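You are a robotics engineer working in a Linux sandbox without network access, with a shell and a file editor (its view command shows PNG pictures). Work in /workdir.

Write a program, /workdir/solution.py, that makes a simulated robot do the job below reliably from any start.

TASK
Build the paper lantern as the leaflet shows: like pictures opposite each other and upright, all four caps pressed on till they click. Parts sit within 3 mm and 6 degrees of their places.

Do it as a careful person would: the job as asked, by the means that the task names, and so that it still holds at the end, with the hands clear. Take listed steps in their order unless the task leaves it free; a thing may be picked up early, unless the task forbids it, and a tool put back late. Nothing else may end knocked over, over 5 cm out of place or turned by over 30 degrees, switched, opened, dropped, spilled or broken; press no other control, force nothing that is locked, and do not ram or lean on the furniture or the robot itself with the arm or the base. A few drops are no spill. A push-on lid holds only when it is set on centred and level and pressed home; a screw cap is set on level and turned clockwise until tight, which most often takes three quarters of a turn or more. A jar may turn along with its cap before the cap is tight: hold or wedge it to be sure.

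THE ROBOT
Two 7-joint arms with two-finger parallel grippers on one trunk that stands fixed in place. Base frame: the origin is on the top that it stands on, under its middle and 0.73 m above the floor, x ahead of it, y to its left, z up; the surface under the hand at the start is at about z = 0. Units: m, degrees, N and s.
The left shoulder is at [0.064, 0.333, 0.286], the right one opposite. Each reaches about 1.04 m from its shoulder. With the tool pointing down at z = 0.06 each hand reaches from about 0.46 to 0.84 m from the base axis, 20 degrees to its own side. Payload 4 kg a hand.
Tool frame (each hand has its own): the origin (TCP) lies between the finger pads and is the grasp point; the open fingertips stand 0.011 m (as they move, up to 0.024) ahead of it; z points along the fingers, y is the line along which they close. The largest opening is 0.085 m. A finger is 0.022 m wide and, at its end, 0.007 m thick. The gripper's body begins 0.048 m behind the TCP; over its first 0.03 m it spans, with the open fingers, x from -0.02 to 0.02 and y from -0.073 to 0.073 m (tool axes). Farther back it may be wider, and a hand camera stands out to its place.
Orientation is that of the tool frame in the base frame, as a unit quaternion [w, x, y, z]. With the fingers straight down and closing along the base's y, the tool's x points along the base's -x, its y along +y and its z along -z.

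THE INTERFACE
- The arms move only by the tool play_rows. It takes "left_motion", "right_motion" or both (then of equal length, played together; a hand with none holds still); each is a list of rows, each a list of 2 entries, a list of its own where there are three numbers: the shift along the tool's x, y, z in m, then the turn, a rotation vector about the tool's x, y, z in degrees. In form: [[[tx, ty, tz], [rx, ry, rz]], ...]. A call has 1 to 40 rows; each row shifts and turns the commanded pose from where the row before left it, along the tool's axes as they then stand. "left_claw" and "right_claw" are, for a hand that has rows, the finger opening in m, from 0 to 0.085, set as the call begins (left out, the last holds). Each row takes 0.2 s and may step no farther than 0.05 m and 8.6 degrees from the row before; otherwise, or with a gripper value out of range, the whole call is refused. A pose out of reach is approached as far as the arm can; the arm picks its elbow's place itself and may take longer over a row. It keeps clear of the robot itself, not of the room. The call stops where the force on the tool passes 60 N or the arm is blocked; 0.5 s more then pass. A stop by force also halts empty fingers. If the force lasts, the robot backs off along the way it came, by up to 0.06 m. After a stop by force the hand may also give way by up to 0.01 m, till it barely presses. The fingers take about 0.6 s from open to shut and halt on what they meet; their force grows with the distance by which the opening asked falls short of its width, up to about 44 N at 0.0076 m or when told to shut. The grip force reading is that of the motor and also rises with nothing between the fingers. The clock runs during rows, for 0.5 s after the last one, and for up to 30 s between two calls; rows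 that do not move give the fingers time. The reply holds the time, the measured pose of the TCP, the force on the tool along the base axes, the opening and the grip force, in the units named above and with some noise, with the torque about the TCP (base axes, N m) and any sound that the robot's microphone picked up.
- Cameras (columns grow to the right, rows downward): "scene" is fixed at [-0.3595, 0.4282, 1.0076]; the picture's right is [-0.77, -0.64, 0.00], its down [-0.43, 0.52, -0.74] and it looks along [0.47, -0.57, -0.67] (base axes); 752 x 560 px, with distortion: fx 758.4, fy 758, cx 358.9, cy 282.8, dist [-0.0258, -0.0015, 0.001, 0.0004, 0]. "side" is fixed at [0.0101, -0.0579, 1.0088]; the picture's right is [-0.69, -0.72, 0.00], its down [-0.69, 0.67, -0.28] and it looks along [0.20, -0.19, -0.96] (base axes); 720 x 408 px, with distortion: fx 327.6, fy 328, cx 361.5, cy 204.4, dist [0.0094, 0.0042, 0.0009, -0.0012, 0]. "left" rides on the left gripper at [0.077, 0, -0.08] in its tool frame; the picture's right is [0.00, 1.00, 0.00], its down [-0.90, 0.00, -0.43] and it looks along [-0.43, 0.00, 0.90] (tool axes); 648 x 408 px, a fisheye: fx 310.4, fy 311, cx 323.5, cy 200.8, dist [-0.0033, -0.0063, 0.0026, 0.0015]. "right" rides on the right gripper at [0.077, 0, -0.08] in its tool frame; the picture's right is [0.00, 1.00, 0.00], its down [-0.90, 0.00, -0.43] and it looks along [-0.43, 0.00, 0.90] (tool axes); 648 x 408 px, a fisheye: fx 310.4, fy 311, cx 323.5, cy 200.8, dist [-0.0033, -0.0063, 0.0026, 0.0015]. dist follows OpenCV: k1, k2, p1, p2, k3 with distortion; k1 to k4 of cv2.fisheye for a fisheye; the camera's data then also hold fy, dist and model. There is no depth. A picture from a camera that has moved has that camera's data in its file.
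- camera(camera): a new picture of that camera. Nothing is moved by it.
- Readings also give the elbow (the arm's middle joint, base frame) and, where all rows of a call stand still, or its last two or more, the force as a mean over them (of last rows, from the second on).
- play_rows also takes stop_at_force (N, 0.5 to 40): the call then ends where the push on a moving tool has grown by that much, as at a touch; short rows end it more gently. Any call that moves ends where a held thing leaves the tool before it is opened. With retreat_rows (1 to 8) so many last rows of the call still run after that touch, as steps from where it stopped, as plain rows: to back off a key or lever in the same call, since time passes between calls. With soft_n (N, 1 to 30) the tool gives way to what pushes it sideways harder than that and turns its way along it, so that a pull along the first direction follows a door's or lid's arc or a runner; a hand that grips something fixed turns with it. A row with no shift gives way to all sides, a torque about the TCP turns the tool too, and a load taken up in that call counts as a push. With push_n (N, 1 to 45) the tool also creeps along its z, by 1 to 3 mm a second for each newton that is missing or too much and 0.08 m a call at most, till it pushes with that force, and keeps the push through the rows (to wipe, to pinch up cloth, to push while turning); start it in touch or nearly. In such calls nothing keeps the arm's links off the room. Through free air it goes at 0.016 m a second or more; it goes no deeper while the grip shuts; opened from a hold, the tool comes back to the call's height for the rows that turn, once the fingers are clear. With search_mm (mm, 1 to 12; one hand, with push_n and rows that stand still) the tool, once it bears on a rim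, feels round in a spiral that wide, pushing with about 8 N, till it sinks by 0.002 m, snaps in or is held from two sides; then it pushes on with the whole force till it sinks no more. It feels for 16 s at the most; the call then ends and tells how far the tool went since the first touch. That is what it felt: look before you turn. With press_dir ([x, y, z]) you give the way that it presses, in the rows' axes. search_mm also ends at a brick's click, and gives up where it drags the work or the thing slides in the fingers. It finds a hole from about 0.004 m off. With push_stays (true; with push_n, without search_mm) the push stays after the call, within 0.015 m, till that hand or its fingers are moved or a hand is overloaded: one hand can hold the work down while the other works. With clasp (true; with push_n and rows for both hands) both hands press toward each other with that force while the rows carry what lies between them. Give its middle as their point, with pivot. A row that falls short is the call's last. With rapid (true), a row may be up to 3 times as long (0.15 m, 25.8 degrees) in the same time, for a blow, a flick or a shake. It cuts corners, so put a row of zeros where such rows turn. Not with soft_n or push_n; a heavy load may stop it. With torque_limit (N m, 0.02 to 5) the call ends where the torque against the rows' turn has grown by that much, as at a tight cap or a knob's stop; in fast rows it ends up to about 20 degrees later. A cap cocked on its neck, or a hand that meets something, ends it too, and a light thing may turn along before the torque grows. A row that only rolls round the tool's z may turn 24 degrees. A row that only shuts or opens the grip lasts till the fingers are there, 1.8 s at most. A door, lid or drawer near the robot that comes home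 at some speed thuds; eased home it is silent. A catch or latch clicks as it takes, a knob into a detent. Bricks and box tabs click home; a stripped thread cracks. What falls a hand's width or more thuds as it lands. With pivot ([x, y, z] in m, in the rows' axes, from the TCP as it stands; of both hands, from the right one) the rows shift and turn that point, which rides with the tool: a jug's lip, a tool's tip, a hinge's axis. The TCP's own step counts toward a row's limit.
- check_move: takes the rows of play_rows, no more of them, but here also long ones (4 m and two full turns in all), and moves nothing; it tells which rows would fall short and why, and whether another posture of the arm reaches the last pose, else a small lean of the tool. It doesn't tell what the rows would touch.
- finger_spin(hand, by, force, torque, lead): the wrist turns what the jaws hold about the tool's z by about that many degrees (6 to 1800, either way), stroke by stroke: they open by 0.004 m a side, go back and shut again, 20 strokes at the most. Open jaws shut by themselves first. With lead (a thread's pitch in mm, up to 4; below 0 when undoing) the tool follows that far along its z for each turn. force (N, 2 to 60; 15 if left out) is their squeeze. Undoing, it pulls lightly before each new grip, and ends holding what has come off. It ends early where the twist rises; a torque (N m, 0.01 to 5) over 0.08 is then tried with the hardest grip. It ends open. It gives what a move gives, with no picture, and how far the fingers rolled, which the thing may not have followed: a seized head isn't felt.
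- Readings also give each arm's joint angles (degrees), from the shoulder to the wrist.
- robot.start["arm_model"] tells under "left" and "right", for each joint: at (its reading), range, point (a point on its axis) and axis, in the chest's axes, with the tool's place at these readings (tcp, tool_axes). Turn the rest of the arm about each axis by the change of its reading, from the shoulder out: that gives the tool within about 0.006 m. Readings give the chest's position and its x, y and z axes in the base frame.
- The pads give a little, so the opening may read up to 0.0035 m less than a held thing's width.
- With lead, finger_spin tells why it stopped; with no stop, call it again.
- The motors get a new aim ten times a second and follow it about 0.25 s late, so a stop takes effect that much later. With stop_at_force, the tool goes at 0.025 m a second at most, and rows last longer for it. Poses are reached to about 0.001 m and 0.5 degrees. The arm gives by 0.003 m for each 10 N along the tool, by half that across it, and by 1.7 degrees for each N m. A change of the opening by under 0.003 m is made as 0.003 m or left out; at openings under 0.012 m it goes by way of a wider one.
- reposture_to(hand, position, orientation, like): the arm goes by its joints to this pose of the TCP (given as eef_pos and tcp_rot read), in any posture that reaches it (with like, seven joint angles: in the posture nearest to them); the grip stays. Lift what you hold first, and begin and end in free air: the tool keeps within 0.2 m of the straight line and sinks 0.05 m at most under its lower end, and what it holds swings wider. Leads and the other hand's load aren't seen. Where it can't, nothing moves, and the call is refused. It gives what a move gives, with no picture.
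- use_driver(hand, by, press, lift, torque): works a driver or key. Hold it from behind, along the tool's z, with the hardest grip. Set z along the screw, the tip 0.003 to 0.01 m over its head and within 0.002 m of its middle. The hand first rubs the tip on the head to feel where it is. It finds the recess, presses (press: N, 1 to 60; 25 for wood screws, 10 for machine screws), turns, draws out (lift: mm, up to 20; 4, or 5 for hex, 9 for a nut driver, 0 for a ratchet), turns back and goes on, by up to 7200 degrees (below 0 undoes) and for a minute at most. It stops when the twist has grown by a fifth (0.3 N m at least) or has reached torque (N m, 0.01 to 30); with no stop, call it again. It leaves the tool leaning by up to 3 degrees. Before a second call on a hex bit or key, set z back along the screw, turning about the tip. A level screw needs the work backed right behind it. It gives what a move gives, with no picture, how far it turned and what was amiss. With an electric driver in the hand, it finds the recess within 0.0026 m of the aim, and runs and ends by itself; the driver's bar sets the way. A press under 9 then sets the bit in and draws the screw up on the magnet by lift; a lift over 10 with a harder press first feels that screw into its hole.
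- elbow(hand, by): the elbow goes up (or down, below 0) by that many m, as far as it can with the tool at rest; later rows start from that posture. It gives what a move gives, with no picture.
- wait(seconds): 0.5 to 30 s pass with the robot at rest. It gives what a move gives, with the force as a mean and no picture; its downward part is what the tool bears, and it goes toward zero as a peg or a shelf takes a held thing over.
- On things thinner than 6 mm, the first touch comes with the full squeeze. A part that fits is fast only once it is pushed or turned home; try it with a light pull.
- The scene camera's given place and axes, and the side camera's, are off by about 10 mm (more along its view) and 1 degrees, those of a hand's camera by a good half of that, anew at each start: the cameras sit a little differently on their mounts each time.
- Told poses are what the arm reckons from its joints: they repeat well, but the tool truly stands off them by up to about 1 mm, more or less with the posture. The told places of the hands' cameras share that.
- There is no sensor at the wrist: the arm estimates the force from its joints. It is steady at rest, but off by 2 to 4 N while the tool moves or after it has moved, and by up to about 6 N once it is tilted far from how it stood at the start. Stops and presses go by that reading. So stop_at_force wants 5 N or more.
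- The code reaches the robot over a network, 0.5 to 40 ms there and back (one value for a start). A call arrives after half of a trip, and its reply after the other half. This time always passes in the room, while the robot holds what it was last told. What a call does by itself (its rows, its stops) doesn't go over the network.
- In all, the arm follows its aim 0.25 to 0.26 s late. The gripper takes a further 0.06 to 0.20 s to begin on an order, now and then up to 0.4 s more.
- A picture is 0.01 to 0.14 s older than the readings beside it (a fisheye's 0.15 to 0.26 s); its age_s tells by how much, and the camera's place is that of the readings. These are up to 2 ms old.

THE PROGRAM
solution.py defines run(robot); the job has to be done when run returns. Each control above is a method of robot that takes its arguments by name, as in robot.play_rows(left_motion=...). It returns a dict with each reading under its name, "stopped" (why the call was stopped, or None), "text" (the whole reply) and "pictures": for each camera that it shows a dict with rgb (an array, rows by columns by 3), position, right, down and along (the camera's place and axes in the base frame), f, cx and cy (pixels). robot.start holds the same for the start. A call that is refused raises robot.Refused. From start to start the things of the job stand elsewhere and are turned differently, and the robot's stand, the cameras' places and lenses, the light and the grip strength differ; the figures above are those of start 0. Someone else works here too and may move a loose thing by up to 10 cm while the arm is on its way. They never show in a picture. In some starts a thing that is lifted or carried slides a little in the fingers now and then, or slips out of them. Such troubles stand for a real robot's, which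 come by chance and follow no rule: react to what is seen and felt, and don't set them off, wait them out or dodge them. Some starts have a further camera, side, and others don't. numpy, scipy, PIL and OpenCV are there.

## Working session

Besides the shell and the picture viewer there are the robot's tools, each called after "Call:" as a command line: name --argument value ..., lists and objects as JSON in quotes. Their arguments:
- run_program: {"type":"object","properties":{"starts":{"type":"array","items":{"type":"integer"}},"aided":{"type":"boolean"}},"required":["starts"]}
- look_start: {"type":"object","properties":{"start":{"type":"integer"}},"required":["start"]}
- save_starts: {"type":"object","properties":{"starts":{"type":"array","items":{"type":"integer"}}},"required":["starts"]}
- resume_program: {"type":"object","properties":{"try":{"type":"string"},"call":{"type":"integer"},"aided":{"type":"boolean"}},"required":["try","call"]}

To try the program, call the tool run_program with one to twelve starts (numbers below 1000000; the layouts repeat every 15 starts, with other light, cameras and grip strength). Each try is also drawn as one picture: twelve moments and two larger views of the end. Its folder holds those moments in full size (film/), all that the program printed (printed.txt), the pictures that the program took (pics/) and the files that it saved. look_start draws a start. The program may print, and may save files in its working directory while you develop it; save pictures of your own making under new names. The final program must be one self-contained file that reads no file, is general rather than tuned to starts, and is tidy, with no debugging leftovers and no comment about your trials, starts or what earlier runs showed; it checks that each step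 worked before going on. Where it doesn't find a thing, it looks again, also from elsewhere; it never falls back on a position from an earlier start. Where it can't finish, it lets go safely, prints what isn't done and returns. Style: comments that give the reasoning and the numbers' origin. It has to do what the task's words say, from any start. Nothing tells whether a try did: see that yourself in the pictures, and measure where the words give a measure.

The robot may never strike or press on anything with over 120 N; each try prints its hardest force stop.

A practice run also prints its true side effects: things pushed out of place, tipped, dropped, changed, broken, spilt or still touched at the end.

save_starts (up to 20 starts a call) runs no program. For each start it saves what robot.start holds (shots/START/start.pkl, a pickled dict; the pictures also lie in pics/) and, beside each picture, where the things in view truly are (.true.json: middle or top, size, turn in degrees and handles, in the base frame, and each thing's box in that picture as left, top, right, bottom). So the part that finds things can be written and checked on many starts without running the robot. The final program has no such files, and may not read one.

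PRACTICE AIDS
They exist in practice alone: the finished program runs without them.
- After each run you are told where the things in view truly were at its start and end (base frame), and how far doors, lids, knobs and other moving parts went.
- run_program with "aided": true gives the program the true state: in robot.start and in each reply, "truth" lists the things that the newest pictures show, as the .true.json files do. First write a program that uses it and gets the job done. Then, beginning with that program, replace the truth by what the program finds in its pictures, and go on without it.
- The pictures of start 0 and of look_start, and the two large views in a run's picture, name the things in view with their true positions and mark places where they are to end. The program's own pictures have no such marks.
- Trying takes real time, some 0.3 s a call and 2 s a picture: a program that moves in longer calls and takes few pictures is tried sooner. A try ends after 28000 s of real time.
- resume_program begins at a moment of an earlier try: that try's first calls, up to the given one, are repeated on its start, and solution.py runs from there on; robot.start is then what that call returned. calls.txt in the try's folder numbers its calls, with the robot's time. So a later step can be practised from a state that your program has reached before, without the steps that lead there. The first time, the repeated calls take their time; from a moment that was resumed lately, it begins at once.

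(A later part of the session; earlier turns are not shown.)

Call:
run_program --starts '[3016,3017,3018,3019,3020,3021,3022,3023]' --aided true

```text
start 3016: the program ran to its end; ended at 707 s after 502 calls; force stops 0; side effects: none; picture: runs/092_start3016/film.png
truly, at the start (base frame, m): lantern base middle [0.276, -0.162, 0.013], turned -162.0 degrees; battery candle middle [0.104, -0.151, 0.036], turned -104.0 degrees; grooved post middle [0.331, -0.324, 0.095], turned -106.0 degrees; grooved post middle [0.317, -0.372, 0.095], turned -16.0 degrees; grooved post middle [0.303, -0.42, 0.095], turned -106.0 degrees; grooved post middle [0.289, -0.468, 0.095], turned 164.0 degrees; toadstool panel middle [0.206, 0.139, 0.071], turned -90.0 degrees; fir panel middle [0.251, 0.139, 0.071], turned -90.0 degrees; toadstool panel middle [0.341, 0.139, 0.071], turned -90.0 degrees; fir panel middle [0.296, 0.139, 0.071], turned -90.0 degrees; crown frame middle [0.094, -0.49, 0.006], turned 14.0 degrees; post cap middle [0.126, -0.009, 0.011], turned -177.0 degrees; post cap middle [0.099, 0.167, 0.011], turned 59.0 degrees; post cap middle [0.09, 0.031, 0.011], turned -101.0 degrees; post cap middle [0.049, -0.189, 0.011], turned -118.0 degrees; paper lantern leaflet middle [0.515, -0.074, 0.133], turned -86.0 degrees
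truly, at the end (base frame, m): lantern base middle [0.276, -0.162, 0.013], turned -162.0 degrees; battery candle middle [0.277, -0.162, 0.052], turned -84.0 degrees; grooved post middle [0.203, -0.125, 0.097], turned -72.0 degrees; grooved post middle [0.238, -0.235, 0.097], turned 18.0 degrees; grooved post middle [0.349, -0.2, 0.097], turned 107.0 degrees; grooved post middle [0.319, -0.088, 0.097], turned -162.0 degrees; toadstool panel middle [0.272, -0.136, 0.073], turned -129.0 degrees; fir panel middle [0.255, 0.139, 0.071], turned -91.0 degrees; toadstool panel middle [0.294, -0.218, 0.091], turned -162.0 degrees; fir panel middle [0.3, 0.139, 0.071], turned -91.0 degrees; crown frame middle [0.094, -0.49, 0.006], turned 14.0 degrees; post cap middle [0.126, -0.009, 0.011], turned -177.0 degrees; post cap middle [0.099, 0.167, 0.011], turned 59.0 degrees; post cap middle [0.09, 0.031, 0.011], turned -101.0 degrees; post cap middle [0.049, -0.189, 0.011], turned -118.0 degrees

start 3017: the program ran to its end; ended at 1361 s after 1073 calls; force stops 0; side effects: none; picture: runs/092_start3017/film.png
truly, at the start (base frame, m): lantern base middle [0.348, 0.228, 0.013], turned 96.0 degrees; battery candle middle [0.283, 0.047, 0.036], turned 121.0 degrees; grooved post middle [0.385, 0.414, 0.095], turned 47.0 degrees; grooved post middle [0.419, 0.451, 0.095], turned 137.0 degrees; grooved post middle [0.453, 0.488, 0.095], turned 47.0 degrees; grooved post middle [0.487, 0.524, 0.095], turned -43.0 degrees; toadstool panel middle [0.211, 0.09, 0.071], turned 53.0 degrees; fir panel middle [0.175, 0.117, 0.071], turned 53.0 degrees; toadstool panel middle [0.104, 0.172, 0.071], turned 53.0 degrees; fir panel middle [0.14, 0.145,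 0.071], turned 53.0 degrees; crown frame middle [0.712, 0.42, 0.006], turned -63.0 degrees; post cap middle [0.566, 0.173, 0.011], turned 19.0 degrees; post cap middle [0.456, 0.119, 0.011], turned 53.0 degrees; post cap middle [0.443, 0.371, 0.011], turned -121.0 degrees; post cap middle [0.632, 0.243, 0.011], turned -62.0 degrees; paper lantern leaflet middle [0.262, 0.535, 0.133], turned 37.0 degrees
truly, at the end (base frame, m): lantern base middle [0.348, 0.228, 0.013], turned 96.0 degrees; battery candle middle [0.349, 0.228, 0.052], turned 130.0 degrees; grooved post middle [0.412, 0.176, 0.097], turned 95.0 degrees; grooved post middle [0.297, 0.165, 0.097], turned 6.0 degrees; grooved post middle [0.285, 0.28, 0.097], turned -84.0 degrees; grooved post middle [0.4, 0.292, 0.097], turned -174.0 degrees; toadstool panel middle [0.342, 0.286, 0.091], turned -174.0 degrees; fir panel middle [0.406, 0.234, 0.091], turned 96.0 degrees; toadstool panel middle [0.355, 0.171, 0.091], turned -174.0 degrees; fir panel middle [0.291, 0.223, 0.091], turned 96.0 degrees; crown frame middle [0.348, 0.228, 0.163], turned -84.0 degrees; post cap middle [0.285, 0.28, 0.18], turned 25.0 degrees; post cap middle [0.412, 0.176, 0.18], turned 57.0 degrees; post cap middle [0.4, 0.292, 0.18], turned -146.0 degrees; post cap middle [0.297, 0.165, 0.18], turned -85.0 degrees; paper lantern leaflet middle [0.262, 0.535, 0.133], turned 37.0 degrees

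start 3018: the program ran to its end; ended at 1248 s after 1020 calls; force stops 0; side effects: none; picture: runs/092_start3018/film.png
truly, at the start (base frame, m): lantern base middle [0.468, 0.016, 0.013], turned 157.0 degrees; battery candle middle [0.621, -0.165, 0.036], turned -122.0 degrees; grooved post middle [0.37, 0.16, 0.095], turned 90.0 degrees; grooved post middle [0.37, 0.21, 0.095], turned -180.0 degrees; grooved post middle [0.37, 0.26, 0.095], turned 90.0 degrees; grooved post middle [0.37, 0.31, 0.095], turned 0.0 degrees; toadstool panel middle [0.506, -0.322, 0.071], turned 57.0 degrees; fir panel middle [0.468, -0.297, 0.071], turned 57.0 degrees; toadstool panel middle [0.393, -0.249, 0.071], turned 57.0 degrees; fir panel middle [0.431, -0.273, 0.071], turned 57.0 degrees; crown frame middle [0.51, 0.35, 0.006], turned 96.0 degrees; post cap middle [0.639, 0.172, 0.011], turned 50.0 degrees; post cap middle [0.618, -0.009, 0.011], turned 107.0 degrees; post cap middle [0.409, -0.129, 0.011], turned -164.0 degrees; post cap middle [0.636, 0.055, 0.011], turned 165.0 degrees; panel rack middle [0.451, -0.286, 0.014], turned 57.0 degrees
truly, at the end (base frame, m): lantern base middle [0.468, 0.016, 0.013], turned 157.0 degrees; battery candle middle [0.468, 0.015, 0.052], turned -87.0 degrees; grooved post middle [0.391, -0.015, 0.097], turned -23.0 degrees; grooved post middle [0.437, 0.092, 0.097], turned -114.0 degrees; grooved post middle [0.543, 0.046, 0.097], turned 156.0 degrees; grooved post middle [0.498, -0.061, 0.097], turned 68.0 degrees; toadstool panel middle [0.521, -0.007, 0.091], turned 67.0 degrees; fir panel middle [0.49, 0.069, 0.091], turned 157.0 degrees; toadstool panel middle [0.413, 0.039, 0.091], turned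 67.0 degrees; fir panel middle [0.444, -0.038, 0.091], turned 157.0 degrees; crown frame middle [0.467, 0.016, 0.163], turned 67.0 degrees; post cap middle [0.437, 0.092, 0.18], turned 28.0 degrees; post cap middle [0.498, -0.061, 0.18], turned 113.0 degrees; post cap middle [0.391, -0.015, 0.18], turned -157.0 degrees; post cap middle [0.543, 0.046, 0.18], turned 171.0 degrees

start 3019: the program ran to its end; ended at 2292 s after 1552 calls; force stops 0; side effects: none; picture: runs/092_start3019/film.png
truly, at the start (base frame, m): lantern base middle [0.105, -0.169, 0.013], turned -96.0 degrees; battery candle middle [-0.049, -0.154, 0.036], turned 4.0 degrees; grooved post middle [0.178, -0.407, 0.095], turned -61.0 degrees; grooved post middle [0.202, -0.451, 0.095], turned 29.0 degrees; grooved post middle [0.226, -0.495, 0.095], turned -61.0 degrees; grooved post middle [0.25, -0.538, 0.095], turned -151.0 degrees; toadstool panel middle [0.098, 0.025, 0.071], turned -92.0 degrees; fir panel middle [0.143, 0.023, 0.071], turned -92.0 degrees; toadstool panel middle [0.233, 0.02, 0.071], turned -92.0 degrees; fir panel middle [0.188, 0.022, 0.071], turned -92.0 degrees; crown frame middle [0.032, -0.529, 0.006], turned 106.0 degrees; post cap middle [-0.027, -0.314, 0.011], turned -84.0 degrees; post cap middle [0.26, -0.26, 0.011], turned 152.0 degrees; post cap middle [0.247, -0.119, 0.011], turned 151.0 degrees; post cap middle [-0.107, -0.333, 0.011], turned -5.0 degrees; paper lantern leaflet middle [0.407, -0.204, 0.133], turned -90.0 degrees
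truly, at the end (base frame, m): lantern base middle [0.105, -0.169, 0.013], turned -96.0 degrees; battery candle middle [0.105, -0.169, 0.052], turned 26.0 degrees; grooved post middle [0.041, -0.22, 0.097], turned -6.0 degrees; grooved post middle [0.169, -0.117, 0.097], turned 174.0 degrees; grooved post middle [0.156, -0.232, 0.097], turned 84.0 degrees; grooved post middle [0.053, -0.105, 0.097], turned -96.0 degrees; toadstool panel middle [0.048, -0.163, 0.091], turned -96.0 degrees; fir panel middle [0.099, -0.226, 0.091], turned -6.0 degrees; toadstool panel middle [0.162, -0.174, 0.091], turned -96.0 degrees; fir panel middle [0.111, -0.111, 0.091], turned 174.0 degrees; crown frame middle [0.106, -0.169, 0.163], turned -96.0 degrees; post cap middle [0.041, -0.22, 0.18], turned -62.0 degrees; post cap middle [0.156, -0.232, 0.182], turned 146.0 degrees; post cap middle [0.169, -0.117, 0.18], turned 145.0 degrees; post cap middle [0.054, -0.106, 0.18], turned -69.0 degrees

start 3020: the program ran to its end; ended at 615 s after 477 calls; force stops 0; side effects: none; picture: runs/092_start3020/film.png
truly, at the start (base frame, m): lantern base middle [0.403, 0.237, 0.013], turned -160.0 degrees; battery candle middle [0.371, -0.004, 0.036], turned -135.0 degrees; grooved post middle [0.453, 0.424, 0.095], turned 49.0 degrees; grooved post middle [0.487, 0.462, 0.095], turned 139.0 degrees; grooved post middle [0.52, 0.499, 0.095], turned 49.0 degrees; grooved post middle [0.553, 0.537, 0.095], turned -41.0 degrees; toadstool panel middle [0.242, 0.024, 0.071], turned 64.0 degrees; fir panel middle [0.201, 0.044, 0.071], turned 64.0 degrees; toadstool panel middle [0.12, 0.083, 0.071], turned 64.0 degrees; fir panel middle [0.16, 0.063, 0.071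], turned 64.0 degrees; crown frame middle [0.689, 0.441, 0.006], turned -24.0 degrees; post cap middle [0.221, 0.211, 0.011], turned -88.0 degrees; post cap middle [0.452, 0.093, 0.011], turned 66.0 degrees; post cap middle [0.507, 0.322, 0.011], turned -109.0 degrees; post cap middle [0.468, 0.043, 0.011], turned -26.0 degrees; paper lantern leaflet middle [0.259, 0.551, 0.133], turned 36.0 degrees
truly, at the end (base frame, m): lantern base middle [0.403, 0.237, 0.013], turned -160.0 degrees; battery candle middle [0.404, 0.237, 0.052], turned -115.0 degrees; grooved post middle [0.477, 0.201, 0.097], turned 109.0 degrees; grooved post middle [0.439, 0.311, 0.097], turned -162.0 degrees; grooved post middle [0.369, 0.163, 0.097], turned 19.0 degrees; grooved post middle [0.33, 0.272, 0.097], turned -70.0 degrees; toadstool panel middle [0.384, 0.292, 0.091], turned -160.0 degrees; fir panel middle [0.196, 0.046, 0.071], turned 65.0 degrees; toadstool panel middle [0.235, 0.189, 0.018], turned 100.0 degrees; fir panel middle [0.156, 0.065, 0.071], turned 65.0 degrees; crown frame middle [0.689, 0.441, 0.006], turned -24.0 degrees; post cap middle [0.221, 0.211, 0.011], turned -88.0 degrees; post cap middle [0.452, 0.093, 0.011], turned 66.0 degrees; post cap middle [0.507, 0.322, 0.011], turned -109.0 degrees; post cap middle [0.468, 0.043, 0.011], turned -26.0 degrees; paper lantern leaflet middle [0.259, 0.551, 0.133], turned 36.0 degrees

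start 3021: the program ran to its end; ended at 6321 s after 4755 calls; force stops 0; side effects: none; picture: runs/092_start3021/film.png
truly, at the start (base frame, m): lantern base middle [0.384, -0.021, 0.013], turned 14.0 degrees; battery candle middle [0.523, 0.038, 0.036], turned -4.0 degrees; grooved post middle [0.327, 0.203, 0.095], turned 71.0 degrees; grooved post middle [0.343, 0.25, 0.095], turned 161.0 degrees; grooved post middle [0.36, 0.297, 0.095], turned 71.0 degrees; grooved post middle [0.376, 0.344, 0.095], turned -19.0 degrees; toadstool panel middle [0.599, -0.292, 0.071], turned 85.0 degrees; fir panel middle [0.554, -0.288, 0.071], turned 85.0 degrees; toadstool panel middle [0.464, -0.28, 0.071], turned 85.0 degrees; fir panel middle [0.509, -0.284, 0.071], turned 85.0 degrees; crown frame middle [0.525, 0.17, 0.006], turned -89.0 degrees; post cap middle [0.657, 0.088, 0.011], turned 124.0 degrees; post cap middle [0.56, -0.032, 0.011], turned 48.0 degrees; post cap middle [0.66, 0.025, 0.011], turned 83.0 degrees; post cap middle [0.593, -0.158, 0.011], turned 120.0 degrees; post rack middle [0.352, 0.274, 0.012], turned 71.0 degrees
truly, at the end (base frame, m): lantern base middle [0.384, -0.021, 0.013], turned 14.0 degrees; battery candle middle [0.383, -0.021, 0.052], turned 8.0 degrees; grooved post middle [0.453, -0.064, 0.097], turned 104.0 degrees; grooved post middle [0.426, 0.049, 0.097], turned -168.0 degrees; grooved post middle [0.342, -0.091, 0.097], turned 14.0 degrees; grooved post middle [0.314, 0.022, 0.097], turned -76.0 degrees; toadstool panel middle [0.369, 0.036, 0.091], turned -166.0 degrees; fir panel middle [0.551, -0.295, 0.071], turned 84.0 degrees; toadstool panel middle [0.577, -0.297, 0.082], turned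 84.0 degrees; fir panel middle [0.51, -0.29, 0.071], turned 84.0 degrees; crown frame middle [0.525, 0.17, 0.006], turned -89.0 degrees; post cap middle [0.657, 0.088, 0.011], turned 124.0 degrees; post cap middle [0.56, -0.032, 0.011], turned 48.0 degrees; post cap middle [0.66, 0.025, 0.011], turned 83.0 degrees; post cap middle [0.593, -0.158, 0.011], turned 120.0 degrees

start 3022: the program ran to its end; ended at 1559 s after 1147 calls; force stops 0; side effects: none; picture: runs/092_start3022/film.png
truly, at the start (base frame, m): lantern base middle [0.194, 0.023, 0.013], turned -86.0 degrees; battery candle middle [0.1, 0.238, 0.036], turned 103.0 degrees; grooved post middle [0.273, -0.106, 0.095], turned -104.0 degrees; grooved post middle [0.262, -0.154, 0.095], turned -14.0 degrees; grooved post middle [0.25, -0.203, 0.095], turned -104.0 degrees; grooved post middle [0.238, -0.251, 0.095], turned 166.0 degrees; toadstool panel middle [0.211, 0.319, 0.071], turned -98.0 degrees; fir panel middle [0.256, 0.313, 0.071], turned -98.0 degrees; toadstool panel middle [0.345, 0.3, 0.071], turned -98.0 degrees; fir panel middle [0.3, 0.306, 0.071], turned -98.0 degrees; crown frame middle [0.062, -0.174, 0.006], turned -9.0 degrees; post cap middle [0.313, -0.04, 0.011], turned -19.0 degrees; post cap middle [0.302, 0.195, 0.011], turned -24.0 degrees; post cap middle [0.251, 0.175, 0.011], turned -55.0 degrees; post cap middle [0.356, -0.234, 0.011], turned 75.0 degrees; paper lantern leaflet middle [0.501, -0.015, 0.133], turned -89.0 degrees
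truly, at the end (base frame, m): lantern base middle [0.194, 0.023, 0.013], turned -86.0 degrees; battery candle middle [0.195, 0.023, 0.052], turned 107.0 degrees; grooved post middle [0.132, 0.077, 0.097], turned -86.0 degrees; grooved post middle [0.256, -0.031, 0.097], turned 94.0 degrees; grooved post middle [0.14, -0.038, 0.097], turned 4.0 degrees; grooved post middle [0.248, 0.085, 0.097], turned -176.0 degrees; toadstool panel middle [0.19, 0.082, 0.091], turned -176.0 degrees; fir panel middle [0.137, 0.02, 0.091], turned -86.0 degrees; toadstool panel middle [0.198, -0.034, 0.091], turned -176.0 degrees; fir panel middle [0.251, 0.027, 0.091], turned -86.0 degrees; crown frame middle [0.194, 0.023, 0.163], turned 4.0 degrees; post cap middle [0.248, 0.085, 0.18], turned -17.0 degrees; post cap middle [0.14, -0.038, 0.18], turned -20.0 degrees; post cap middle [0.132, 0.077, 0.18], turned -50.0 degrees; post cap middle [0.256, -0.031, 0.18], turned 80.0 degrees

start 3023: the program ran to its end; ended at 2093 s after 1487 calls; force stops 0; side effects: andon panel2 on the floor; picture: runs/092_start3023/film.png
truly, at the start (base frame, m): lantern base middle [0.155, -0.179, 0.013], turned 5.0 degrees; battery candle middle [0.012, -0.128, 0.036], turned 60.0 degrees; grooved post middle [0.322, -0.449, 0.095], turned -93.0 degrees; grooved post middle [0.319, -0.499, 0.095], turned -3.0 degrees; grooved post middle [0.316, -0.548, 0.095], turned -93.0 degrees; grooved post middle [0.313, -0.598, 0.095], turned 177.0 degrees; toadstool panel middle [0.177, 0.03, 0.071], turned -105.0 degrees; fir panel middle [0.22, 0.018, 0.071], turned -105.0 degrees; toadstool panel middle [0.307, -0.005, 0.071], turned -105.0 degrees; fir panel middle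 [0.264, 0.006, 0.071], turned -105.0 degrees; crown frame middle [0.166, -0.621, 0.006], turned -92.0 degrees; post cap middle [0.097, 0.043, 0.011], turned 124.0 degrees; post cap middle [0.156, -0.393, 0.011], turned 160.0 degrees; post cap middle [0.221, -0.34, 0.011], turned -11.0 degrees; post cap middle [-0.015, -0.251, 0.011], turned 71.0 degrees; panel rack middle [0.24, 0.013, 0.014], turned -105.0 degrees
truly, at the end (base frame, m): lantern base middle [0.155, -0.179, 0.013], turned 5.0 degrees; battery candle middle [0.156, -0.18, 0.052], turned 64.0 degrees; grooved post middle [0.217, -0.232, 0.097], turned 96.0 degrees; grooved post middle [0.102, -0.242, 0.097], turned 3.0 degrees; grooved post middle [0.092, -0.126, 0.097], turned -85.0 degrees; grooved post middle [0.208, -0.117, 0.097], turned -176.0 degrees; toadstool panel middle [0.159, -0.237, 0.091], turned -175.0 degrees; fir panel middle [0.211, 0.021, 0.071], turned -103.0 degrees; toadstool panel middle [0.212, 0.614, -0.727], turned -166.0 degrees; fir panel middle [0.255, 0.011, 0.071], turned -103.0 degrees; crown frame middle [0.166, -0.621, 0.006], turned -92.0 degrees; post cap middle [0.097, 0.043, 0.011], turned 124.0 degrees; post cap middle [0.156, -0.393, 0.011], turned 160.0 degrees; post cap middle [0.221, -0.34, 0.011], turned -11.0 degrees; post cap middle [-0.015, -0.251, 0.011], turned 71.0 degrees
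```

```bash
cd /workdir; for s in 3016 3017 3018 3019 3020 3021 3022 3023; do echo "== $s"; grep "NOTE\|Going on\|Cannot\|Not done\|built\|BUG\|real time" runs/092_start$s/printed.txt | cut -c1-170 | uniq -c | head -40; done
```

```text
== 3016
      1 NOTE dropping panel at [ 0.262 -0.084  0.321] call 442
      1 NOTE lies [([0.272, -0.136, 0.073], 45)]
      1 Going on after this: the panel slipped out of the right hand
      1 Going on after this: the right arm cannot bring the panel to its place that way
      1 Going on after this: every way with the panel has failed once
      1 Cannot finish: neither arm can bring the panel to its place
      1 Not done: put in 1 toadstool panel, put in 2 fir panel, put in 1 crown, put in 4 cap
      1 real time 609 s, cpu 124 s
== 3017
      1 NOTE dropping panel at [0.253 0.121 0.382] call 367
      1 NOTE lies [([0.386, 0.034, 0.003], 90)]
      1 Going on after this: the panel slipped out of the left hand
      1 Going on after this: the panel had to be stood up
      1 The lantern is built.
      1 real time 1104 s, cpu 130 s
== 3018
      1 NOTE dropping panel at [ 0.504 -0.319  0.214] call 368
      1 NOTE lies [([0.502, -0.321, 0.071], 0)]
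      1 Going on after this: the panel slipped out of the right hand
      1 Going on after this: the panel is not where it was
      1 The lantern is built.
      1 real time 969 s, cpu 99 s
== 3019
      1 NOTE dropping panel at [0.234 0.021 0.215] call 443
      1 NOTE lies [([0.328, 0.11, 0.003], 90)]
      1 Going on after this: the panel slipped out of the left hand
      3 Going on after this: the panel had to be dragged to where both hands reach it
      1 Going on after this: the panel would not swing down and was laid back
      1 Going on after this: every way with the panel has failed once
      5 Going on after this: the panel had to be dragged to where both hands reach it
      1 Going on after this: the panel had to be stood up
      1 Going on after this: the left arm cannot bring the panel to its place that way
      1 The lantern is built.
      1 real time 2246 s, cpu 768 s
== 3020
      1 NOTE dropping panel at [0.163 0.177 0.236] call 433
      1 NOTE lies [([0.235, 0.189, 0.018], 90)]
      1 Going on after this: the panel slipped out of the right hand
      1 Cannot finish: neither arm can bring the panel to its place
      1 Not done: put in 1 toadstool panel, put in 2 fir panel, put in 1 crown, put in 4 cap
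      1 real time 509 s, cpu 64 s
== 3021
      1 NOTE dropping panel at [ 0.336 -0.195  0.347] call 396
      1 NOTE lies [([0.322, -0.282, 0.003], 90)]
      1 Going on after this: the panel slipped out of the right hand
      1 Going on after this: the panel had to be stood up
      1 Going on after this: the panel is not where it was
      1 Going on after this: the panel does not go into the panel rack
      1 Going on after this: every way with the panel has failed once
      1 Going on after this: the panel does not go into the panel rack
      1 Going on after this: every way with the panel has failed once
      1 Going on after this: the panel does not go into the panel rack
      1 Going on after this: every way with the panel has failed once
      1 Going on after this: the panel does not go into the panel rack
      1 Going on after this: every way with the panel has failed once
      1 Going on after this: the panel does not go into the panel rack
      1 Going on after this: every way with the panel has failed once
      1 Going on after this: the panel does not go into the panel rack
      1 Going on after this: every way with the panel has failed once
      1 Going on after this: the panel does not go into the panel rack
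      1 Going on after this: every way with the panel has failed once
      1 Going on after this: the panel does not go into the panel rack
      1 Going on after this: every way with the panel has failed once
      1 Going on after this: the panel does not go into the panel rack
      1 Going on after this: every way with the panel has failed once
      1 Going on after this: the panel does not go into the panel rack
      1 Going on after this: every way with the panel has failed once
      1 Going on after this: the panel does not go into the panel rack
      1 Going on after this: every way with the panel has failed once
      1 Going on after this: the panel does not go into the panel rack
      1 Going on after this: every way with the panel has failed once
      1 Going on after this: the panel does not go into the panel rack
      1 Going on after this: every way with the panel has failed once
      1 Going on after this: the panel does not go into the panel rack
      1 Cannot finish: too many things went wrong
      1 Not done: put in 1 toadstool panel, put in 2 fir panel, put in 1 crown, put in 4 cap
      1 real time 4557 s, cpu 335 s
== 3022
      1 NOTE dropping panel at [0.355 0.218 0.217] call 476
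      1 NOTE lies [([0.396, 0.174, 0.046], 47)]
      1 Going on after this: the panel slipped out of the left hand
      1 Going on after this: the left arm cannot bring the crown to its place that way
      1 The lantern is built.
      1 real time 1221 s, cpu 218 s
== 3023
      1 NOTE dropping panel at [ 0.263 -0.143  0.215] call 390
      1 NOTE lies [([0.377, -0.094, 0.003], 90)]
      1 Going on after this: the panel slipped out of the left hand
      1 Going on after this: the panel would not swing down and was laid back
      1 Going on after this: every way with the panel has failed once
      2 Going on after this: the panel had to be stood up
      1 Going on after this: the panel would not swing down and was laid back
      1 Going on after this: every way with the panel has failed once
      1 Going on after this: the panel would not swing down and was laid back
      1 Going on after this: every way with the panel has failed once
      1 Going on after this: the panel had to be stood up
      1 Going on after this: the panel would not swing down and was laid back
      1 Cannot finish: a panel is nowhere to be seen
      1 Not done: put in 1 toadstool panel, put in 2 fir panel, put in 1 crown, put in 4 cap
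      1 real time 1615 s, cpu 173 s
```

```bash
cd /workdir && sed -n '/NOTE dropping/,$p' runs/092_start3023/printed.txt | grep -v "^END\|^ *$\|find panel\|stops so far\|review\|find cap\|on_crown\|confirm\|hand out of reach\|try_at\|CHECK" | cut -c1-170 | head -70; grep -n "swing_down\|lean<\|stand_up" runs/092_start3023/log.txt | tail -42 | cut -c1-190
```

```text
NOTE dropping panel at [ 0.263 -0.143  0.215] call 390
NOTE lies [([0.377, -0.094, 0.003], 90)]
Going on after this: the panel slipped out of the left hand
MOVE [436] t=586 left panel [0.18  0.029 0.006] to base cost 3 lean 0/0 cpu 0.7
    [445] fetch panel rack(4) 0.78 by [-0.2 -0.9  0. ] 0.0 err [-1.2 -1.   0. ] -0.4 t0 
    [445] fetch panel(1) 0.72 by [-0.2  0.1  0. ] 0.3 err [ 0.8 -1.7  0. ] -0.3 t1 toadstool
    [457] fit_held panel(1) 0.96 by [ 0.   0.3 -0.2] 0.3 err [-0.3 -1.7 -0.3] -0.4 t0 toadstool
    [463] fit_held panel(1) 0.96 by [ 0.1 -0.2 -0.2] 0.2 err [-1.8 -0.3 -0.5] -0.2 t0 toadstool
    [463] look_at_held base(6) 0.89 by [ 0.2 -0.1  0. ] 0.1 err [-0.4 -1.   0.1] -0.5 t0 
    [494] check_part base(7) 0.86 by [0.3 0.1 0. ] 0.0 err [-0.1 -0.9  0.1] -0.5 t0 
    [494] check_part panel(1) 0.85 by [ 0. -0. -0.] 0.0 err [ 0.5 -0.8 -0. ] -0.5 t0 toadstool
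    [511] come panel(1) 0.86 by [ 0.8 -0.3 -0. ] 0.0 err [ 1.  -1.  -0.3] 0.2 t90 toadstool
    [548] look panel(1) 0.80 by [-53.   83.  202.1] 59.2 err [ 14.   -2.9 -22.2] -0.4 t90 toadstool
    [552] look panel(1) 0.82 by [ 8.7 -2.3 -4.9] 18.8 err [ 17.6  -4.3 -10.1] -0.8 t90 toadstool
    [556] look panel(1) 0.88 by [-7.7  2.5  4.5] 17.9 err [1.9 1.2 3.4] -2.1 t91 toadstool
Going on after this: the panel would not swing down and was laid back
Going on after this: every way with the panel has failed once
    [624] come panel(1) 0.71 by [1.4 0.7 0. ] 0.1 err [ 1.6 -0.1 -0.3] 0.2 t90 toadstool
    [662] look panel(1) 0.95 by [ -6.3  71.1 135.2] 34.7 err [ 0.4 -0.   1.9] -0.1 t90 toadstool
    [669] look panel(1) 0.98 by [ -7.5   2.9 -11.9] 26.6 err [-0.1 -0.1  2. ] 0.3 t90 toadstool
    [674] look panel(1) 0.95 by [-11.    2.5  -5.5] 24.8 err [-0.1  0.4  3.4] -1.4 t90 toadstool
    [678] look panel(1) 0.85 by [-8.7  2.7 -2. ] 19.0 err [1.2 0.1 2.5] -89.9 t90 toadstool
Going on after this: the panel had to be stood up
    [749] come panel(1) 0.92 by [ 1.2 -0.2 -0. ] 0.0 err [ 1.5 -1.  -0.3] -0.4 t90 toadstool
    [793] look panel(1) 0.94 by [ 26.8  -7.2 110.2] 5.3 err [-0.7 -0.1  1.9] 0.3 t90 toadstool
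    [801] look panel(1) 0.98 by [-5.5  2.1 -7.2] 22.1 err [-0.1  0.   1.6] 0.5 t90 toadstool
    [805] look panel(1) 0.96 by [-13.6   3.7  -7.3] 37.3 err [ 1.3 -0.3  2.3] 5.4 t90 toadstool
Going on after this: the panel had to be stood up
    [874] come panel(1) 0.82 by [-0.1 -0.2  0. ] 0.3 err [ 0.8 -0.2 -0.8] -0.1 t90 toadstool
    [918] look panel(1) 0.90 by [-17.8   5.7 181.7] 71.6 err [  8.   -2.6 -33.1] 0.7 t90 toadstool
    [925] look panel(1) 0.91 by [ 0.2 -0.1 -0.2] 0.3 err [  9.3  -2.6 -29.2] 0.7 t89 toadstool
    [930] look panel(1) 0.83 by [ 0.1 -0.  -0.1] 0.5 err [ 10.4  -3.7 -23.3] 0.7 t89 toadstool
    [935] look panel(1) 0.80 by [ 9.  -2.5 -6. ] 20.0 err [ 19.3  -6.1 -25.3] 0.6 t88 toadstool
    [939] look panel(1) 0.97 by [-14.2   3.7  13.2] 29.7 err [ 2.1 -0.5  2.9] 1.2 t89 toadstool
Going on after this: the panel would not swing down and was laid back
Going on after this: every way with the panel has failed once
    [1006] come panel(1) 0.91 by [ 0.  -0.7 -0. ] 0.0 err [ 0.3 -1.4 -0. ] -0.1 t90 toadstool
    [1050] look panel(1) 0.90 by [-25.6   7.8 184.1] 68.0 err [  7.7  -2.6 -32. ] -0.4 t91 toadstool
    [1056] look panel(1) 0.91 by [-8.2  3.  16.8] 32.3 err [1.5 0.3 0.8] -0.8 t91 toadstool
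    [1060] look panel(1) 0.83 by [ 18.9  -5.2 -23.2] 58.7 err [15.5 -2.8 -8.4] -3.3 t92 toadstool
    [1064] look panel(1) 0.93 by [-6.1  2.4  3.8] 14.1 err [1.3 0.5 2.4] -4.6 t92 toadstool
Going on after this: the panel would not swing down and was laid back
Going on after this: every way with the panel has failed once
    [1134] come panel(1) 0.87 by [ 1.  -0.4 -0. ] 0.1 err [ 1.6 -0.8 -0.5] -0.5 t90 toadstool
    [1178] look panel(1) 0.97 by [ 23.2  -5.4 112.2] 4.1 err [-0.2 -0.2  1.7] 0.2 t90 toadstool
    [1187] look panel(1) 0.98 by [-6.1  1.8 -7.6] 23.4 err [-0.3  0.5  2.1] -0.2 t90 toadstool
    [1191] look panel(1) 0.96 by [-13.6   3.5  -8.7] 38.6 err [1.1 0.  2.4] 61.5 t91 toadstool
Going on after this: the panel had to be stood up
    [1262] come panel(1) 0.86 by [-0.  -0.1  0. ] 0.2 err [ 0.5 -0.1 -0.6] -0.2 t90 toadstool
    [1305] look panel(1) 0.89 by [-20.7   6.4 182.7] 69.9 err [  9.7  -3.7 -29.9] 0.6 t89 toadstool
    [1312] look panel(1) 0.90 by [-8.8  3.1 14.1] 29.4 err [ 1.  -0.5  1.3] 0.0 t89 toadstool
    [1316] look panel(1) 0.90 by [  7.7  -2.1 -13.9] 27.8 err [ 1.6 -1.6  0.3] 0.8 t88 toadstool
    [1320] look panel(1) 0.88 by [ 1.1 -0.3 -1.1] 1.8 err [-3.3  0.1  4.3] 1.7 t89 toadstool
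    [1325] look panel(1) 0.90 by [11.4 -3.1 -7.2] 25.5 err [ 7.1 -3.  -1.9] 1.5 t88 toadstool
    [1329] look panel(1) 0.82 by [ 5.2 -0.6 -1.5] 10.4 err [ 3.3 -1.6  0.6] 6.3 t88 toadstool
Going on after this: the panel would not swing down and was laid back
  [1363] t=1912.1 play_rows  ['heard: thud'] [0.3671, 0.4915, 0.4395] F [-0.9, 0.1, 2.4] 0.0851 0.0
Cannot finish: a panel is nowhere to be seen
Not done: put in 1 toadstool panel, put in 2 fir panel, put in 1 crown, put in 4 cap
real time 1615 s, cpu 173 s
885:1182 1640.2 l move<swing_down<stand_up<choose<_chosen 3 [ 0.5  0.  -0. ]  -> [0.3698, 0.0567, 0.1652] lean 10.3 yaw 75.2 F [1.8, 6.1, 2.0] op 0.0 24.9 q [18, 32, -29, 96, 9, 63, -124] 
886:1183 1641.3 l move<swing_down<stand_up<choose<_chosen 3 [ 0.5 -0.  -0. ]  -> [0.3699, 0.0568, 0.1649] lean 10.3 yaw 75.2 F [1.6, 5.2, 1.9] op 0.0 25.1 q [18, 32, -29, 96, 9, 63, -124] 
887:1184 1643.6 l move<swing_down<stand_up<choose<_chosen 9 [ 0.  -7.9  0.2]  -> [0.3617, 0.0586, 0.1652] lean 10.1 yaw 74.2 F [1.4, 4.2, 2.1] op 0.0 25.1 q [25, 20, -24, 116, 19, 39, -136] 
888:1185 1646.0 l move<swing_down<stand_up<choose<_chosen 9 [0.  7.9 0.2]  -> [0.3695, 0.0567, 0.1657] lean 10.3 yaw 75.0 F [2.3, 6.5, 1.6] op 0.0 25.1 q [18, 32, -29, 96, 9, 63, -124] 
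889:1189 1649.8 l move<swing_down<stand_up<choose<_chosen 15 [ 0.  15.2  0.4]  -> [0.3823, 0.0527, 0.1586] lean 48.9 yaw 75.7 F [0.5, 1.9, 2.8] op 0.0 25.4 q [20, 62, -26, 57, 1, 109, -118] 
890:1192 1652.6 l move<lean<stand_up<choose<_chosen 10 [ 1.5 48.  42.2]  -> [0.3816, 0.0524, 0.0944] lean 48.9 yaw 75.7 F [-0.9, 2.6, 5.3] op 0.0 24.6 q [20, 67, -26, 59, 3, 102, -117] 
891:1193 1654.3 l move<lean<stand_up<choose<_chosen 6 [  0.1 -17.9  20.3]  -> [0.3558, 0.0593, 0.0947] lean 48.9 yaw 75.7 F [1.6, 4.2, 2.0] op 0.0 24.4 q [20, 64, -26, 66, 2, 98, -118] 
892:1194 1655.4 l move<lean<stand_up<choose<_chosen 3 [0.1 2.3 2. ]  -> [0.3555, 0.0594, 0.0921] lean 48.9 yaw 75.6 F [0.7, 5.1, 5.5] op 0.0 25.0 q [20, 64, -26, 66, 2, 97, -117] 
893:1195 1657.0 l move<stand_up<choose<_chosen<advance 5 [10.5 -0.  -0.4]  -> [0.3576, 0.0673, 0.0917] lean 48.9 yaw 75.8 F [2.1, -2.4, 4.4] op 0.0 27.6 q [18, 64, -27, 67, 3, 97, -117] 
894:1196 1659.7 l move<stand_up<choose<_chosen<advance 11 [ -1.5 -50.2 -44.1]  -> [0.3574, 0.0673, 0.1593] lean 48.9 yaw 75.8 F [-0.1, -2.3, 3.4] op 0.0 27.0 q [18, 58, -28, 66, 1, 104, -118
939:1263 1761.4 l move<take<stand_up<choose<_chosen 10 [-30.   0.   1.]  -> [0.4054, 0.0511, 0.2499] lean 29.9 yaw 75.8 F [-0.1, -0.8, 2.6] op 0.0 27.6 q [26, 42, -11, 63, -5, 102, -112] 
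940:1264 1767.5 l move<take<stand_up<choose<_chosen 28 [  6.4 101.9 176.9]  -> [0.4041, 0.0502, 0.0462] lean 29.9 yaw 75.8 F [1.9, -1.3, 3.0] op 0.0 27.7 q [27, 56, -10, 75, -3, 76, -108] 
968:1292 1795.9 l move<take<stand_up<choose<_chosen 3 [-1.  0.  0.]  -> [0.4039, 0.0508, 0.0247] lean 30.1 yaw 75.6 F [-0.3, 0.1, 2.9] op 0.0 27.4 q [27, 59, -10, 75, -3, 74, -107] 
969:1293 1797.0 l move<take<stand_up<choose<_chosen 3 [-1.  0.  0.]  -> [0.4039, 0.0508, 0.0248] lean 30.1 yaw 75.6 F [-0.3, 0.1, 3.1] op 0.0 27.4 q [27, 59, -10, 75, -3, 74, -107] 
970:1294 1798.1 l move<take<stand_up<choose<_chosen 3 [-1.  0.  0.]  -> [0.4038, 0.0495, 0.0248] lean 30.1 yaw 75.6 F [0.6, 0.5, 2.7] op 0.0 27.6 q [27, 59, -10, 75, -3, 74, -107] 
971:1295 1799.2 l move<take<stand_up<choose<_chosen 3 [-1.  0.  0.]  -> [0.4032, 0.0479, 0.0249] lean 30.1 yaw 75.6 F [-0.4, -1.4, 1.4] op 0.0 28.0 q [27, 59, -10, 75, -3, 74, -108] 
972:1296 1800.4 l move<take<stand_up<choose<_chosen 3 [-1.  0.  0.]  -> [0.4032, 0.0474, 0.0249] lean 30.1 yaw 75.6 F [-0.2, 0.1, 1.5] op 0.0 27.7 q [27, 59, -10, 75, -3, 75, -108] 
973:1297 1801.7 l move<take<stand_up<choose<_chosen 3 [-1.  0.  0.]  -> [0.4032, 0.0463, 0.0249] lean 30.1 yaw 75.6 F [-0.6, 1.9, 2.8] op 0.0 24.4 q [27, 59, -10, 75, -3, 75, -108] 
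974:1298 1802.8 l move<take<stand_up<choose<_chosen 3 [-1.  0.  0.]  -> [0.403, 0.0465, 0.0247] lean 30.1 yaw 75.9 F [1.3, 2.9, 3.0] op 0.0 25.2 q [27, 59, -9, 75, -3, 75, -108] 
975:1299 1803.9 l move<take<stand_up<choose<_chosen 3 [-1.  0.  0.]  -> [0.4028, 0.0467, 0.0247] lean 30.2 yaw 76.0 F [1.5, 4.2, 3.3] op 0.0 25.2 q [28, 59, -9, 75, -3, 75, -108] 
976:1300 1805.0 l move<take<stand_up<choose<_chosen 3 [-1.  0.  0.]  -> [0.4031, 0.0466, 0.0247] lean 30.1 yaw 76.0 F [3.2, 6.1, 4.0] op 0.0 25.0 q [28, 59, -9, 75, -3, 75, -108] 
977:1301 1806.2 l move<take<stand_up<choose<_chosen 3 [-1.  0.  0.]  -> [0.4036, 0.0463, 0.0246] lean 30.1 yaw 76.0 F [1.1, 7.3, 4.6] op 0.0 24.7 q [28, 59, -9, 75, -3, 75, -108] 
978:1302 1812.7 l move<stand_up<choose<_chosen<advance 30 [  -6.8 -109.6 -189.7]  -> [0.4036, 0.0465, 0.2438] lean 30.1 yaw 76.0 F [-0.9, 5.0, 1.5] op 0.0 24.7 q [28, 43, -10, 63, -5, 102, -
979:1303 1814.4 l move<stand_up<choose<_chosen<advance 6 [  1.1 -29.1  12.5]  -> [0.3734, 0.056, 0.2457] lean 19.9 yaw 75.5 F [1.4, 5.2, 4.4] op 0.0 24.7 q [28, 32, -12, 79, -3, 87, -114] 
980:1306 1816.2 l move<swing_down<stand_up<choose<_chosen 3 [ 0.5 -0.  -0. ]  -> [0.3734, 0.0558, 0.2457] lean 19.9 yaw 75.5 F [1.5, 5.2, 4.6] op 0.0 25.1 q [28, 32, -12, 79, -3, 87, -114] 
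981:1307 1817.3 l move<swing_down<stand_up<choose<_chosen 3 [ 0.5  0.  -0. ]  -> [0.373, 0.0554, 0.2458] lean 19.9 yaw 75.5 F [1.1, 5.3, 5.1] op 0.0 24.6 q [28, 32, -12, 79, -3, 87, -114] 
982:1308 1818.4 l move<swing_down<stand_up<choose<_chosen 3 [ 0.5  0.  -0. ]  -> [0.3727, 0.0557, 0.2456] lean 20.0 yaw 75.5 F [-0.1, 4.1, 4.8] op 0.0 24.9 q [28, 32, -12, 80, -3, 87, -114] 
983:1309 1820.8 l move<swing_down<stand_up<choose<_chosen 9 [ 0.  -7.9  0.2]  -> [0.366, 0.0575, 0.2471] lean 1.8 yaw 74.9 F [1.4, 5.4, 1.7] op 0.0 24.8 q [31, 17, -12, 98, 2, 64, -118] 
984:1310 1823.1 l move<swing_down<stand_up<choose<_chosen 9 [0.  7.9 0.2]  -> [0.3732, 0.0558, 0.2462] lean 20.0 yaw 75.2 F [-0.1, 3.7, 3.9] op 0.0 24.7 q [28, 31, -12, 80, -4, 87, -113] 
985:1313 1826.0 l move<swing_down<stand_up<choose<_chosen 9 [ 0.  -7.9  0.2]  -> [0.3662, 0.0577, 0.2476] lean 1.8 yaw 74.8 F [0.2, 5.4, 2.9] op 0.0 25.2 q [32, 17, -11, 98, 2, 64, -118] 
986:1314 1828.4 l move<swing_down<stand_up<choose<_chosen 9 [0.  7.9 0.2]  -> [0.3733, 0.0562, 0.2471] lean 20.0 yaw 75.6 F [0.7, 1.8, 2.8] op 0.0 27.4 q [28, 31, -11, 79, -4, 87, -113] 
987:1317 1831.3 l move<swing_down<stand_up<choose<_chosen 9 [ 0.  -7.9  0.2]  -> [0.3662, 0.0575, 0.2484] lean 1.7 yaw 74.8 F [1.8, 4.8, 0.8] op 0.0 27.7 q [32, 17, -10, 98, 2, 64, -118] 
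988:1318 1833.7 l move<swing_down<stand_up<choose<_chosen 9 [0.  7.9 0.2]  -> [0.3733, 0.0555, 0.2465] lean 19.9 yaw 75.4 F [1.2, 2.3, 4.2] op 0.0 27.6 q [29, 31, -10, 80, -4, 87, -113] 
989:1321 1835.4 l move<swing_down<stand_up<choose<_chosen 3 [ 0.5  0.  -0. ]  -> [0.3733, 0.0555, 0.2465] lean 19.9 yaw 75.4 F [1.3, 2.3, 4.2] op 0.0 27.7 q [29, 31, -10, 80, -4, 87, -113] 
990:1322 1837.7 l move<swing_down<stand_up<choose<_chosen 9 [ 0.  -7.9  0.2]  -> [0.3656, 0.0575, 0.2484] lean 1.8 yaw 74.9 F [3.5, 4.9, 1.4] op 0.0 27.7 q [33, 17, -10, 98, 1, 64, -118] 
991:1323 1840.1 l move<swing_down<stand_up<choose<_chosen 9 [0.  7.9 0.2]  -> [0.3735, 0.0556, 0.2473] lean 20.1 yaw 75.5 F [0.6, 2.0, 2.8] op 0.0 28.2 q [28, 32, -12, 79, -4, 88, -113] 
992:1327 1843.1 l move<swing_down<stand_up<choose<_chosen 9 [ 0.  -7.6  0.2]  -> [0.3662, 0.0579, 0.2491] lean 2.0 yaw 74.8 F [1.4, 4.9, 1.5] op 0.0 27.7 q [31, 18, -11, 97, 2, 65, -118] 
993:1330 1846.1 l move<stand_up<choose<_chosen<advance 9 [0.  7.6 0.2]  -> [0.3737, 0.0554, 0.2479] lean 20.0 yaw 75.4 F [1.0, 3.1, 2.1] op 0.0 27.6 q [28, 31, -11, 79, -4, 88, -113] 
994:1331 1847.8 l move<stand_up<choose<_chosen<advance 6 [ -1.   29.6 -11.2]  -> [0.404, 0.0465, 0.2457] lean 30.2 yaw 76.0 F [1.8, 0.9, 1.0] op 0.0 27.6 q [27, 43, -10, 63, -6, 102, -112] 
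995:1332 1854.0 l move<stand_up<choose<_chosen<advance 28 [  6.4 103.6 179.4]  -> [0.412, 0.0424, 0.0497] lean 30.2 yaw 76.2 F [9.7, 0.9, 23.0] op 0.0 28.3 q [27, 57, -9, 72, -4, 78, -108] 
996:1333 1855.5 l move<stand_up<choose<_chosen<advance 5 [11.  -0.  -0.4]  -> [0.4103, 0.0504, 0.0457] lean 30.5 yaw 76.6 F [4.2, -5.7, 15.8] op 0.0 27.2 q [26, 57, -9, 74, -4, 78, -107] 
997:1334 1861.6 l move<stand_up<choose<_chosen<advance 28 [  -6.4 -103.6 -179.4]  -> [0.4062, 0.0556, 0.2459] lean 30.2 yaw 76.0 F [-1.1, -0.8, 1.7] op 0.0 27.8 q [27, 42, -10, 63, -6, 102, 
```

```bash
cd /workdir && sed -n '/NOTE dropping/,$p' runs/092_start3021/printed.txt | grep -v "^END\|^ *$\|find panel\|stops so far\|review\|find cap\|on_crown\|confirm\|hand out of reach\|try_at\|CHECK\|look panel" | cut -c1-170 | head -60
```

```text
NOTE dropping panel at [ 0.336 -0.195  0.347] call 396
  [397] t=512.1 play_rows  ['heard: thud'] [0.3151, -0.1927, 0.3652] F [-0.7, -2.9, -0.8] 0.0128 0.0
NOTE lies [([0.322, -0.282, 0.003], 90)]
Going on after this: the panel slipped out of the right hand
MOVE [434] t=568 right panel [ 0.598 -0.292  0.006] to base cost 4 lean 0/0 cpu 0.7
    [439] fetch panel rack(4) 0.65 by [-1.8 -0.2  0. ] 0.1 err [ 2.8 -0.7  0. ] 0.1 t0 
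    [439] fetch panel(1) 0.85 by [-0.   0.4 -0. ] 0.0 err [-1.1  0.1 -0. ] 0.2 t0 toadstool
    [454] fit_held panel(1) 0.86 by [-0.5 -0.2  0.3] 0.1 err [-0.2 -0.3  0.4] 0.2 t0 toadstool
    [459] fit_held panel(1) 0.90 by [-0.4 -0.   0.1] 0.3 err [-0.9 -0.5  1. ] -0.1 t0 toadstool
    [466] fit_face panel(1) 0.92 by [-0.1  0.1  0.5] 0.1 err [-0.9 -0.4  1.5] -0.1 t0 toadstool
    [466] fit_face panel(1) 0.92 by [-0.   0.1  0. ] 0.1 err [-1.  -0.3  1.5] -0.1 t0 toadstool
    [466] look_at_held base(6) 0.89 by [ 0.  -0.8  0. ] 0.0 err [-0.7 -0.5  0.1] -0.2 t0 
    [497] check_part base(7) 0.88 by [-0.2  0.3  0. ] 0.0 err [-0.9 -0.2  0.1] -0.2 t0 
    [497] check_part panel(1) 0.94 by [-0.   0.4 -0.1] 0.2 err [ 0.3 -0.5 -0.1] -0.4 t0 toadstool
    [516] come panel(1) 0.87 by [-0.6 -1.3 -0. ] 0.0 err [-1.3 -0.9 -0.3] 0.0 t90 toadstool
Going on after this: the panel had to be stood up
MOVE [599] t=801 left panel [0.392 0.329 0.052] to panel rack cost 109 lean 31/60 cpu 1.5
    [603] fetch panel(1) 0.40 by [ 0.4 -0.3  0. ] 0.8 err [-2.6  0.8 -0.4] 0.6 t90 toadstool
Going on after this: the panel is not where it was
MOVE [639] t=855 left panel [0.395 0.327 0.052] to panel rack cost 114 lean 32/60 cpu 1.4
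    [644] fetch panel(1) 0.93 by [ 0.  0. -0.] 0.0 err [-0.1 -1.   0.4] -0.3 t90 toadstool
    [659] fit_held panel(1) 0.99 by [-0.1  0.1  0.1] 0.1 err [-0.7 -0.2  1. ] -0.8 t90 toadstool
    [666] fit_held panel(1) 0.99 by [-0.2 -0.3  0.3] 0.3 err [-0.3 -0.2  1.2] 0.1 t0 toadstool
    [676] fit_face panel(1) 0.67 by [-0.1  0.1 -1.4] 0.2 err [-0.3 -0.  -0.2] 0.1 t0 toadstool
    [676] fit_face panel(1) 0.67 by [-0.1  0.   0. ] 0.1 err [-0.4 -0.  -0.2] 0.1 t0 toadstool
    [676] look_at_held panel rack(3) 0.84 by [ 0.5 -0.5  0. ] 0.2 err [ 3.3 -1.2  0. ] -0.1 t0 
    [693] fit_held panel(1) 0.99 by [ 0.  -1.5  0.6] 1.7 err [-0.5 -1.8  0.9] -0.2 t1 toadstool
    [703] fit_face panel(1) 0.65 by [ 0.   1.2 -1.2] 2.0 err [-0.5  0.5 -0.3] -0.2 t1 toadstool
    [703] fit_face panel(1) 0.65 by [-0.1  0.   0. ] 0.1 err [-0.6  0.5 -0.3] -0.2 t1 toadstool
    [703] fit_face panel(1) 0.99 by [-0.   0.6 -0.4] 2.1 err [-0.6 -0.2  0.5] -0.2 t1 toadstool
    [703] look_at_held panel rack(3) 0.83 by [ 0.2 -0.4  0. ] 0.1 err [ 3.5 -1.7  0. ] -0.2 t0 
    [725] fit_held panel(1) 0.99 by [-0.4 -0.9  0.4] 1.1 err [-0.5 -1.5  0. ] -0.2 t0 toadstool
    [735] fit_face panel(1) 0.61 by [ 0.1  1.7 -0.2] 0.7 err [-0.4  0.2 -0.2] -0.2 t0 toadstool
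    [735] fit_face panel(1) 0.61 by [-0.  0.  0.] 0.0 err [-0.4  0.2 -0.1] -0.2 t0 toadstool
    [735] look_at_held panel rack(3) 0.88 by [-0.5 -0.1  0. ] 0.1 err [ 3.1 -1.8  0. ] -0.3 t0 
    [758] fit_held panel(1) 0.99 by [-0.3 -0.7  0.3] 0.9 err [-0.1 -2.2  0.5] 0.5 t1 toadstool
    [768] fit_face panel(1) 0.67 by [ 0.1  2.1 -0.4] 1.7 err [-0.  -0.2  0.1] 0.5 t1 toadstool
    [768] fit_face panel(1) 0.67 by [-0.1  0.   0. ] 0.1 err [-0.1 -0.1  0.1] 0.5 t1 toadstool
    [768] fit_face panel(1) 0.99 by [-0.1  1.3  0.6] 1.7 err [-0.2 -0.9  1.1] 0.5 t1 toadstool
    [768] look_at_held panel rack(3) 0.88 by [-0.  -0.2  0. ] 0.0 err [ 3.1 -2.   0. ] -0.4 t0 
    [790] fit_held panel(1) 0.99 by [ 0.  -0.7  0.3] 0.8 err [-0.8 -1.8 -0.1] -0.1 t1 toadstool
    [800] fit_face panel(1) 0.63 by [ 0.1  1.3 -0.3] 0.9 err [-0.7  0.6 -0.4] -0.1 t1 toadstool
    [800] fit_face panel(1) 0.63 by [-0.1  0.   0. ] 0.0 err [-0.8  0.6 -0.4] -0.1 t1 toadstool
    [800] look_at_held panel rack(3) 0.79 by [0. 0. 0.] 0.0 err [ 3.1 -1.9  0. ] -0.4 t0 
    [824] fit_held panel(1) 0.99 by [-0.1 -0.5  0.2] 0.6 err [-0.4 -1.5  0.3] 0.4 t1 toadstool
    [834] fit_face panel(1) 0.63 by [ 0.1  1.6 -0.1] 1.4 err [-0.4  0.1  0.2] 0.4 t1 toadstool
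    [834] fit_face panel(1) 0.63 by [-0.1  0.   0. ] 0.0 err [-0.4  0.1  0.2] 0.4 t1 toadstool
    [834] fit_face panel(1) 0.99 by [-0.   1.   0.6] 1.4 err [-0.5 -0.5  0.9] 0.4 t1 toadstool
    [834] look_at_held panel rack(3) 0.85 by [0.1 0.1 0. ] 0.0 err [ 3.2 -1.8  0. ] -0.4 t0 
    [857] fit_held panel(1) 0.99 by [-0.1 -0.6  0.2] 0.7 err [-0.7 -1.7  0.3] -0.3 t0 toadstool
    [867] fit_face panel(1) 0.65 by [ 0.   1.3 -0.4] 0.6 err [-0.7 -0.4 -0.1] -0.3 t0 toadstool
    [867] fit_face panel(1) 0.65 by [-0.1  0.   0. ] 0.0 err [-0.8 -0.4 -0.1] -0.3 t0 toadstool
    [867] look_at_held panel rack(3) 0.84 by [-0.  -0.1  0. ] 0.0 err [ 3.2 -1.9  0. ] -0.4 t0 
  [886] t=1177.7 play_rows stopped in row 5 (left hand): the force on the tool changed  [] [0.6029, -0.2694, 0.1468] F [2.9, 1.2, 3.9] 0.0051 33.4
    [889] fit_held panel(1) 0.99 by [ 0.1 -0.8  0.3] 1.0 err [-0.8 -2.1 -0.1] -0.3 t1 toadstool
    [900] fit_face panel(1) 0.68 by [ 0.1  1.8 -0.3] 1.6 err [-0.7 -0.4 -0.4] -0.3 t1 toadstool
    [900] fit_face panel(1) 0.68 by [-0.1  0.   0. ] 0.1 err [-0.8 -0.3 -0.4] -0.3 t1 toadstool
    [900] fit_face panel(1) 0.99 by [0.  1.1 0.6] 1.6 err [-0.8 -1.1  0.5] -0.3 t1 toadstool
    [900] look_at_held panel rack(3) 0.88 by [ 0.1 -0.2  0. ] 0.1 err [ 3.3 -2.1  0. ] -0.5 t0 
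  [923] t=1223.5 play_rows stopped in row 4 (left hand): the force on the tool changed  [] [0.6022, -0.2656, 0.1464] F [2.6, 1.0, 3.9] 0.0051 34.2
```

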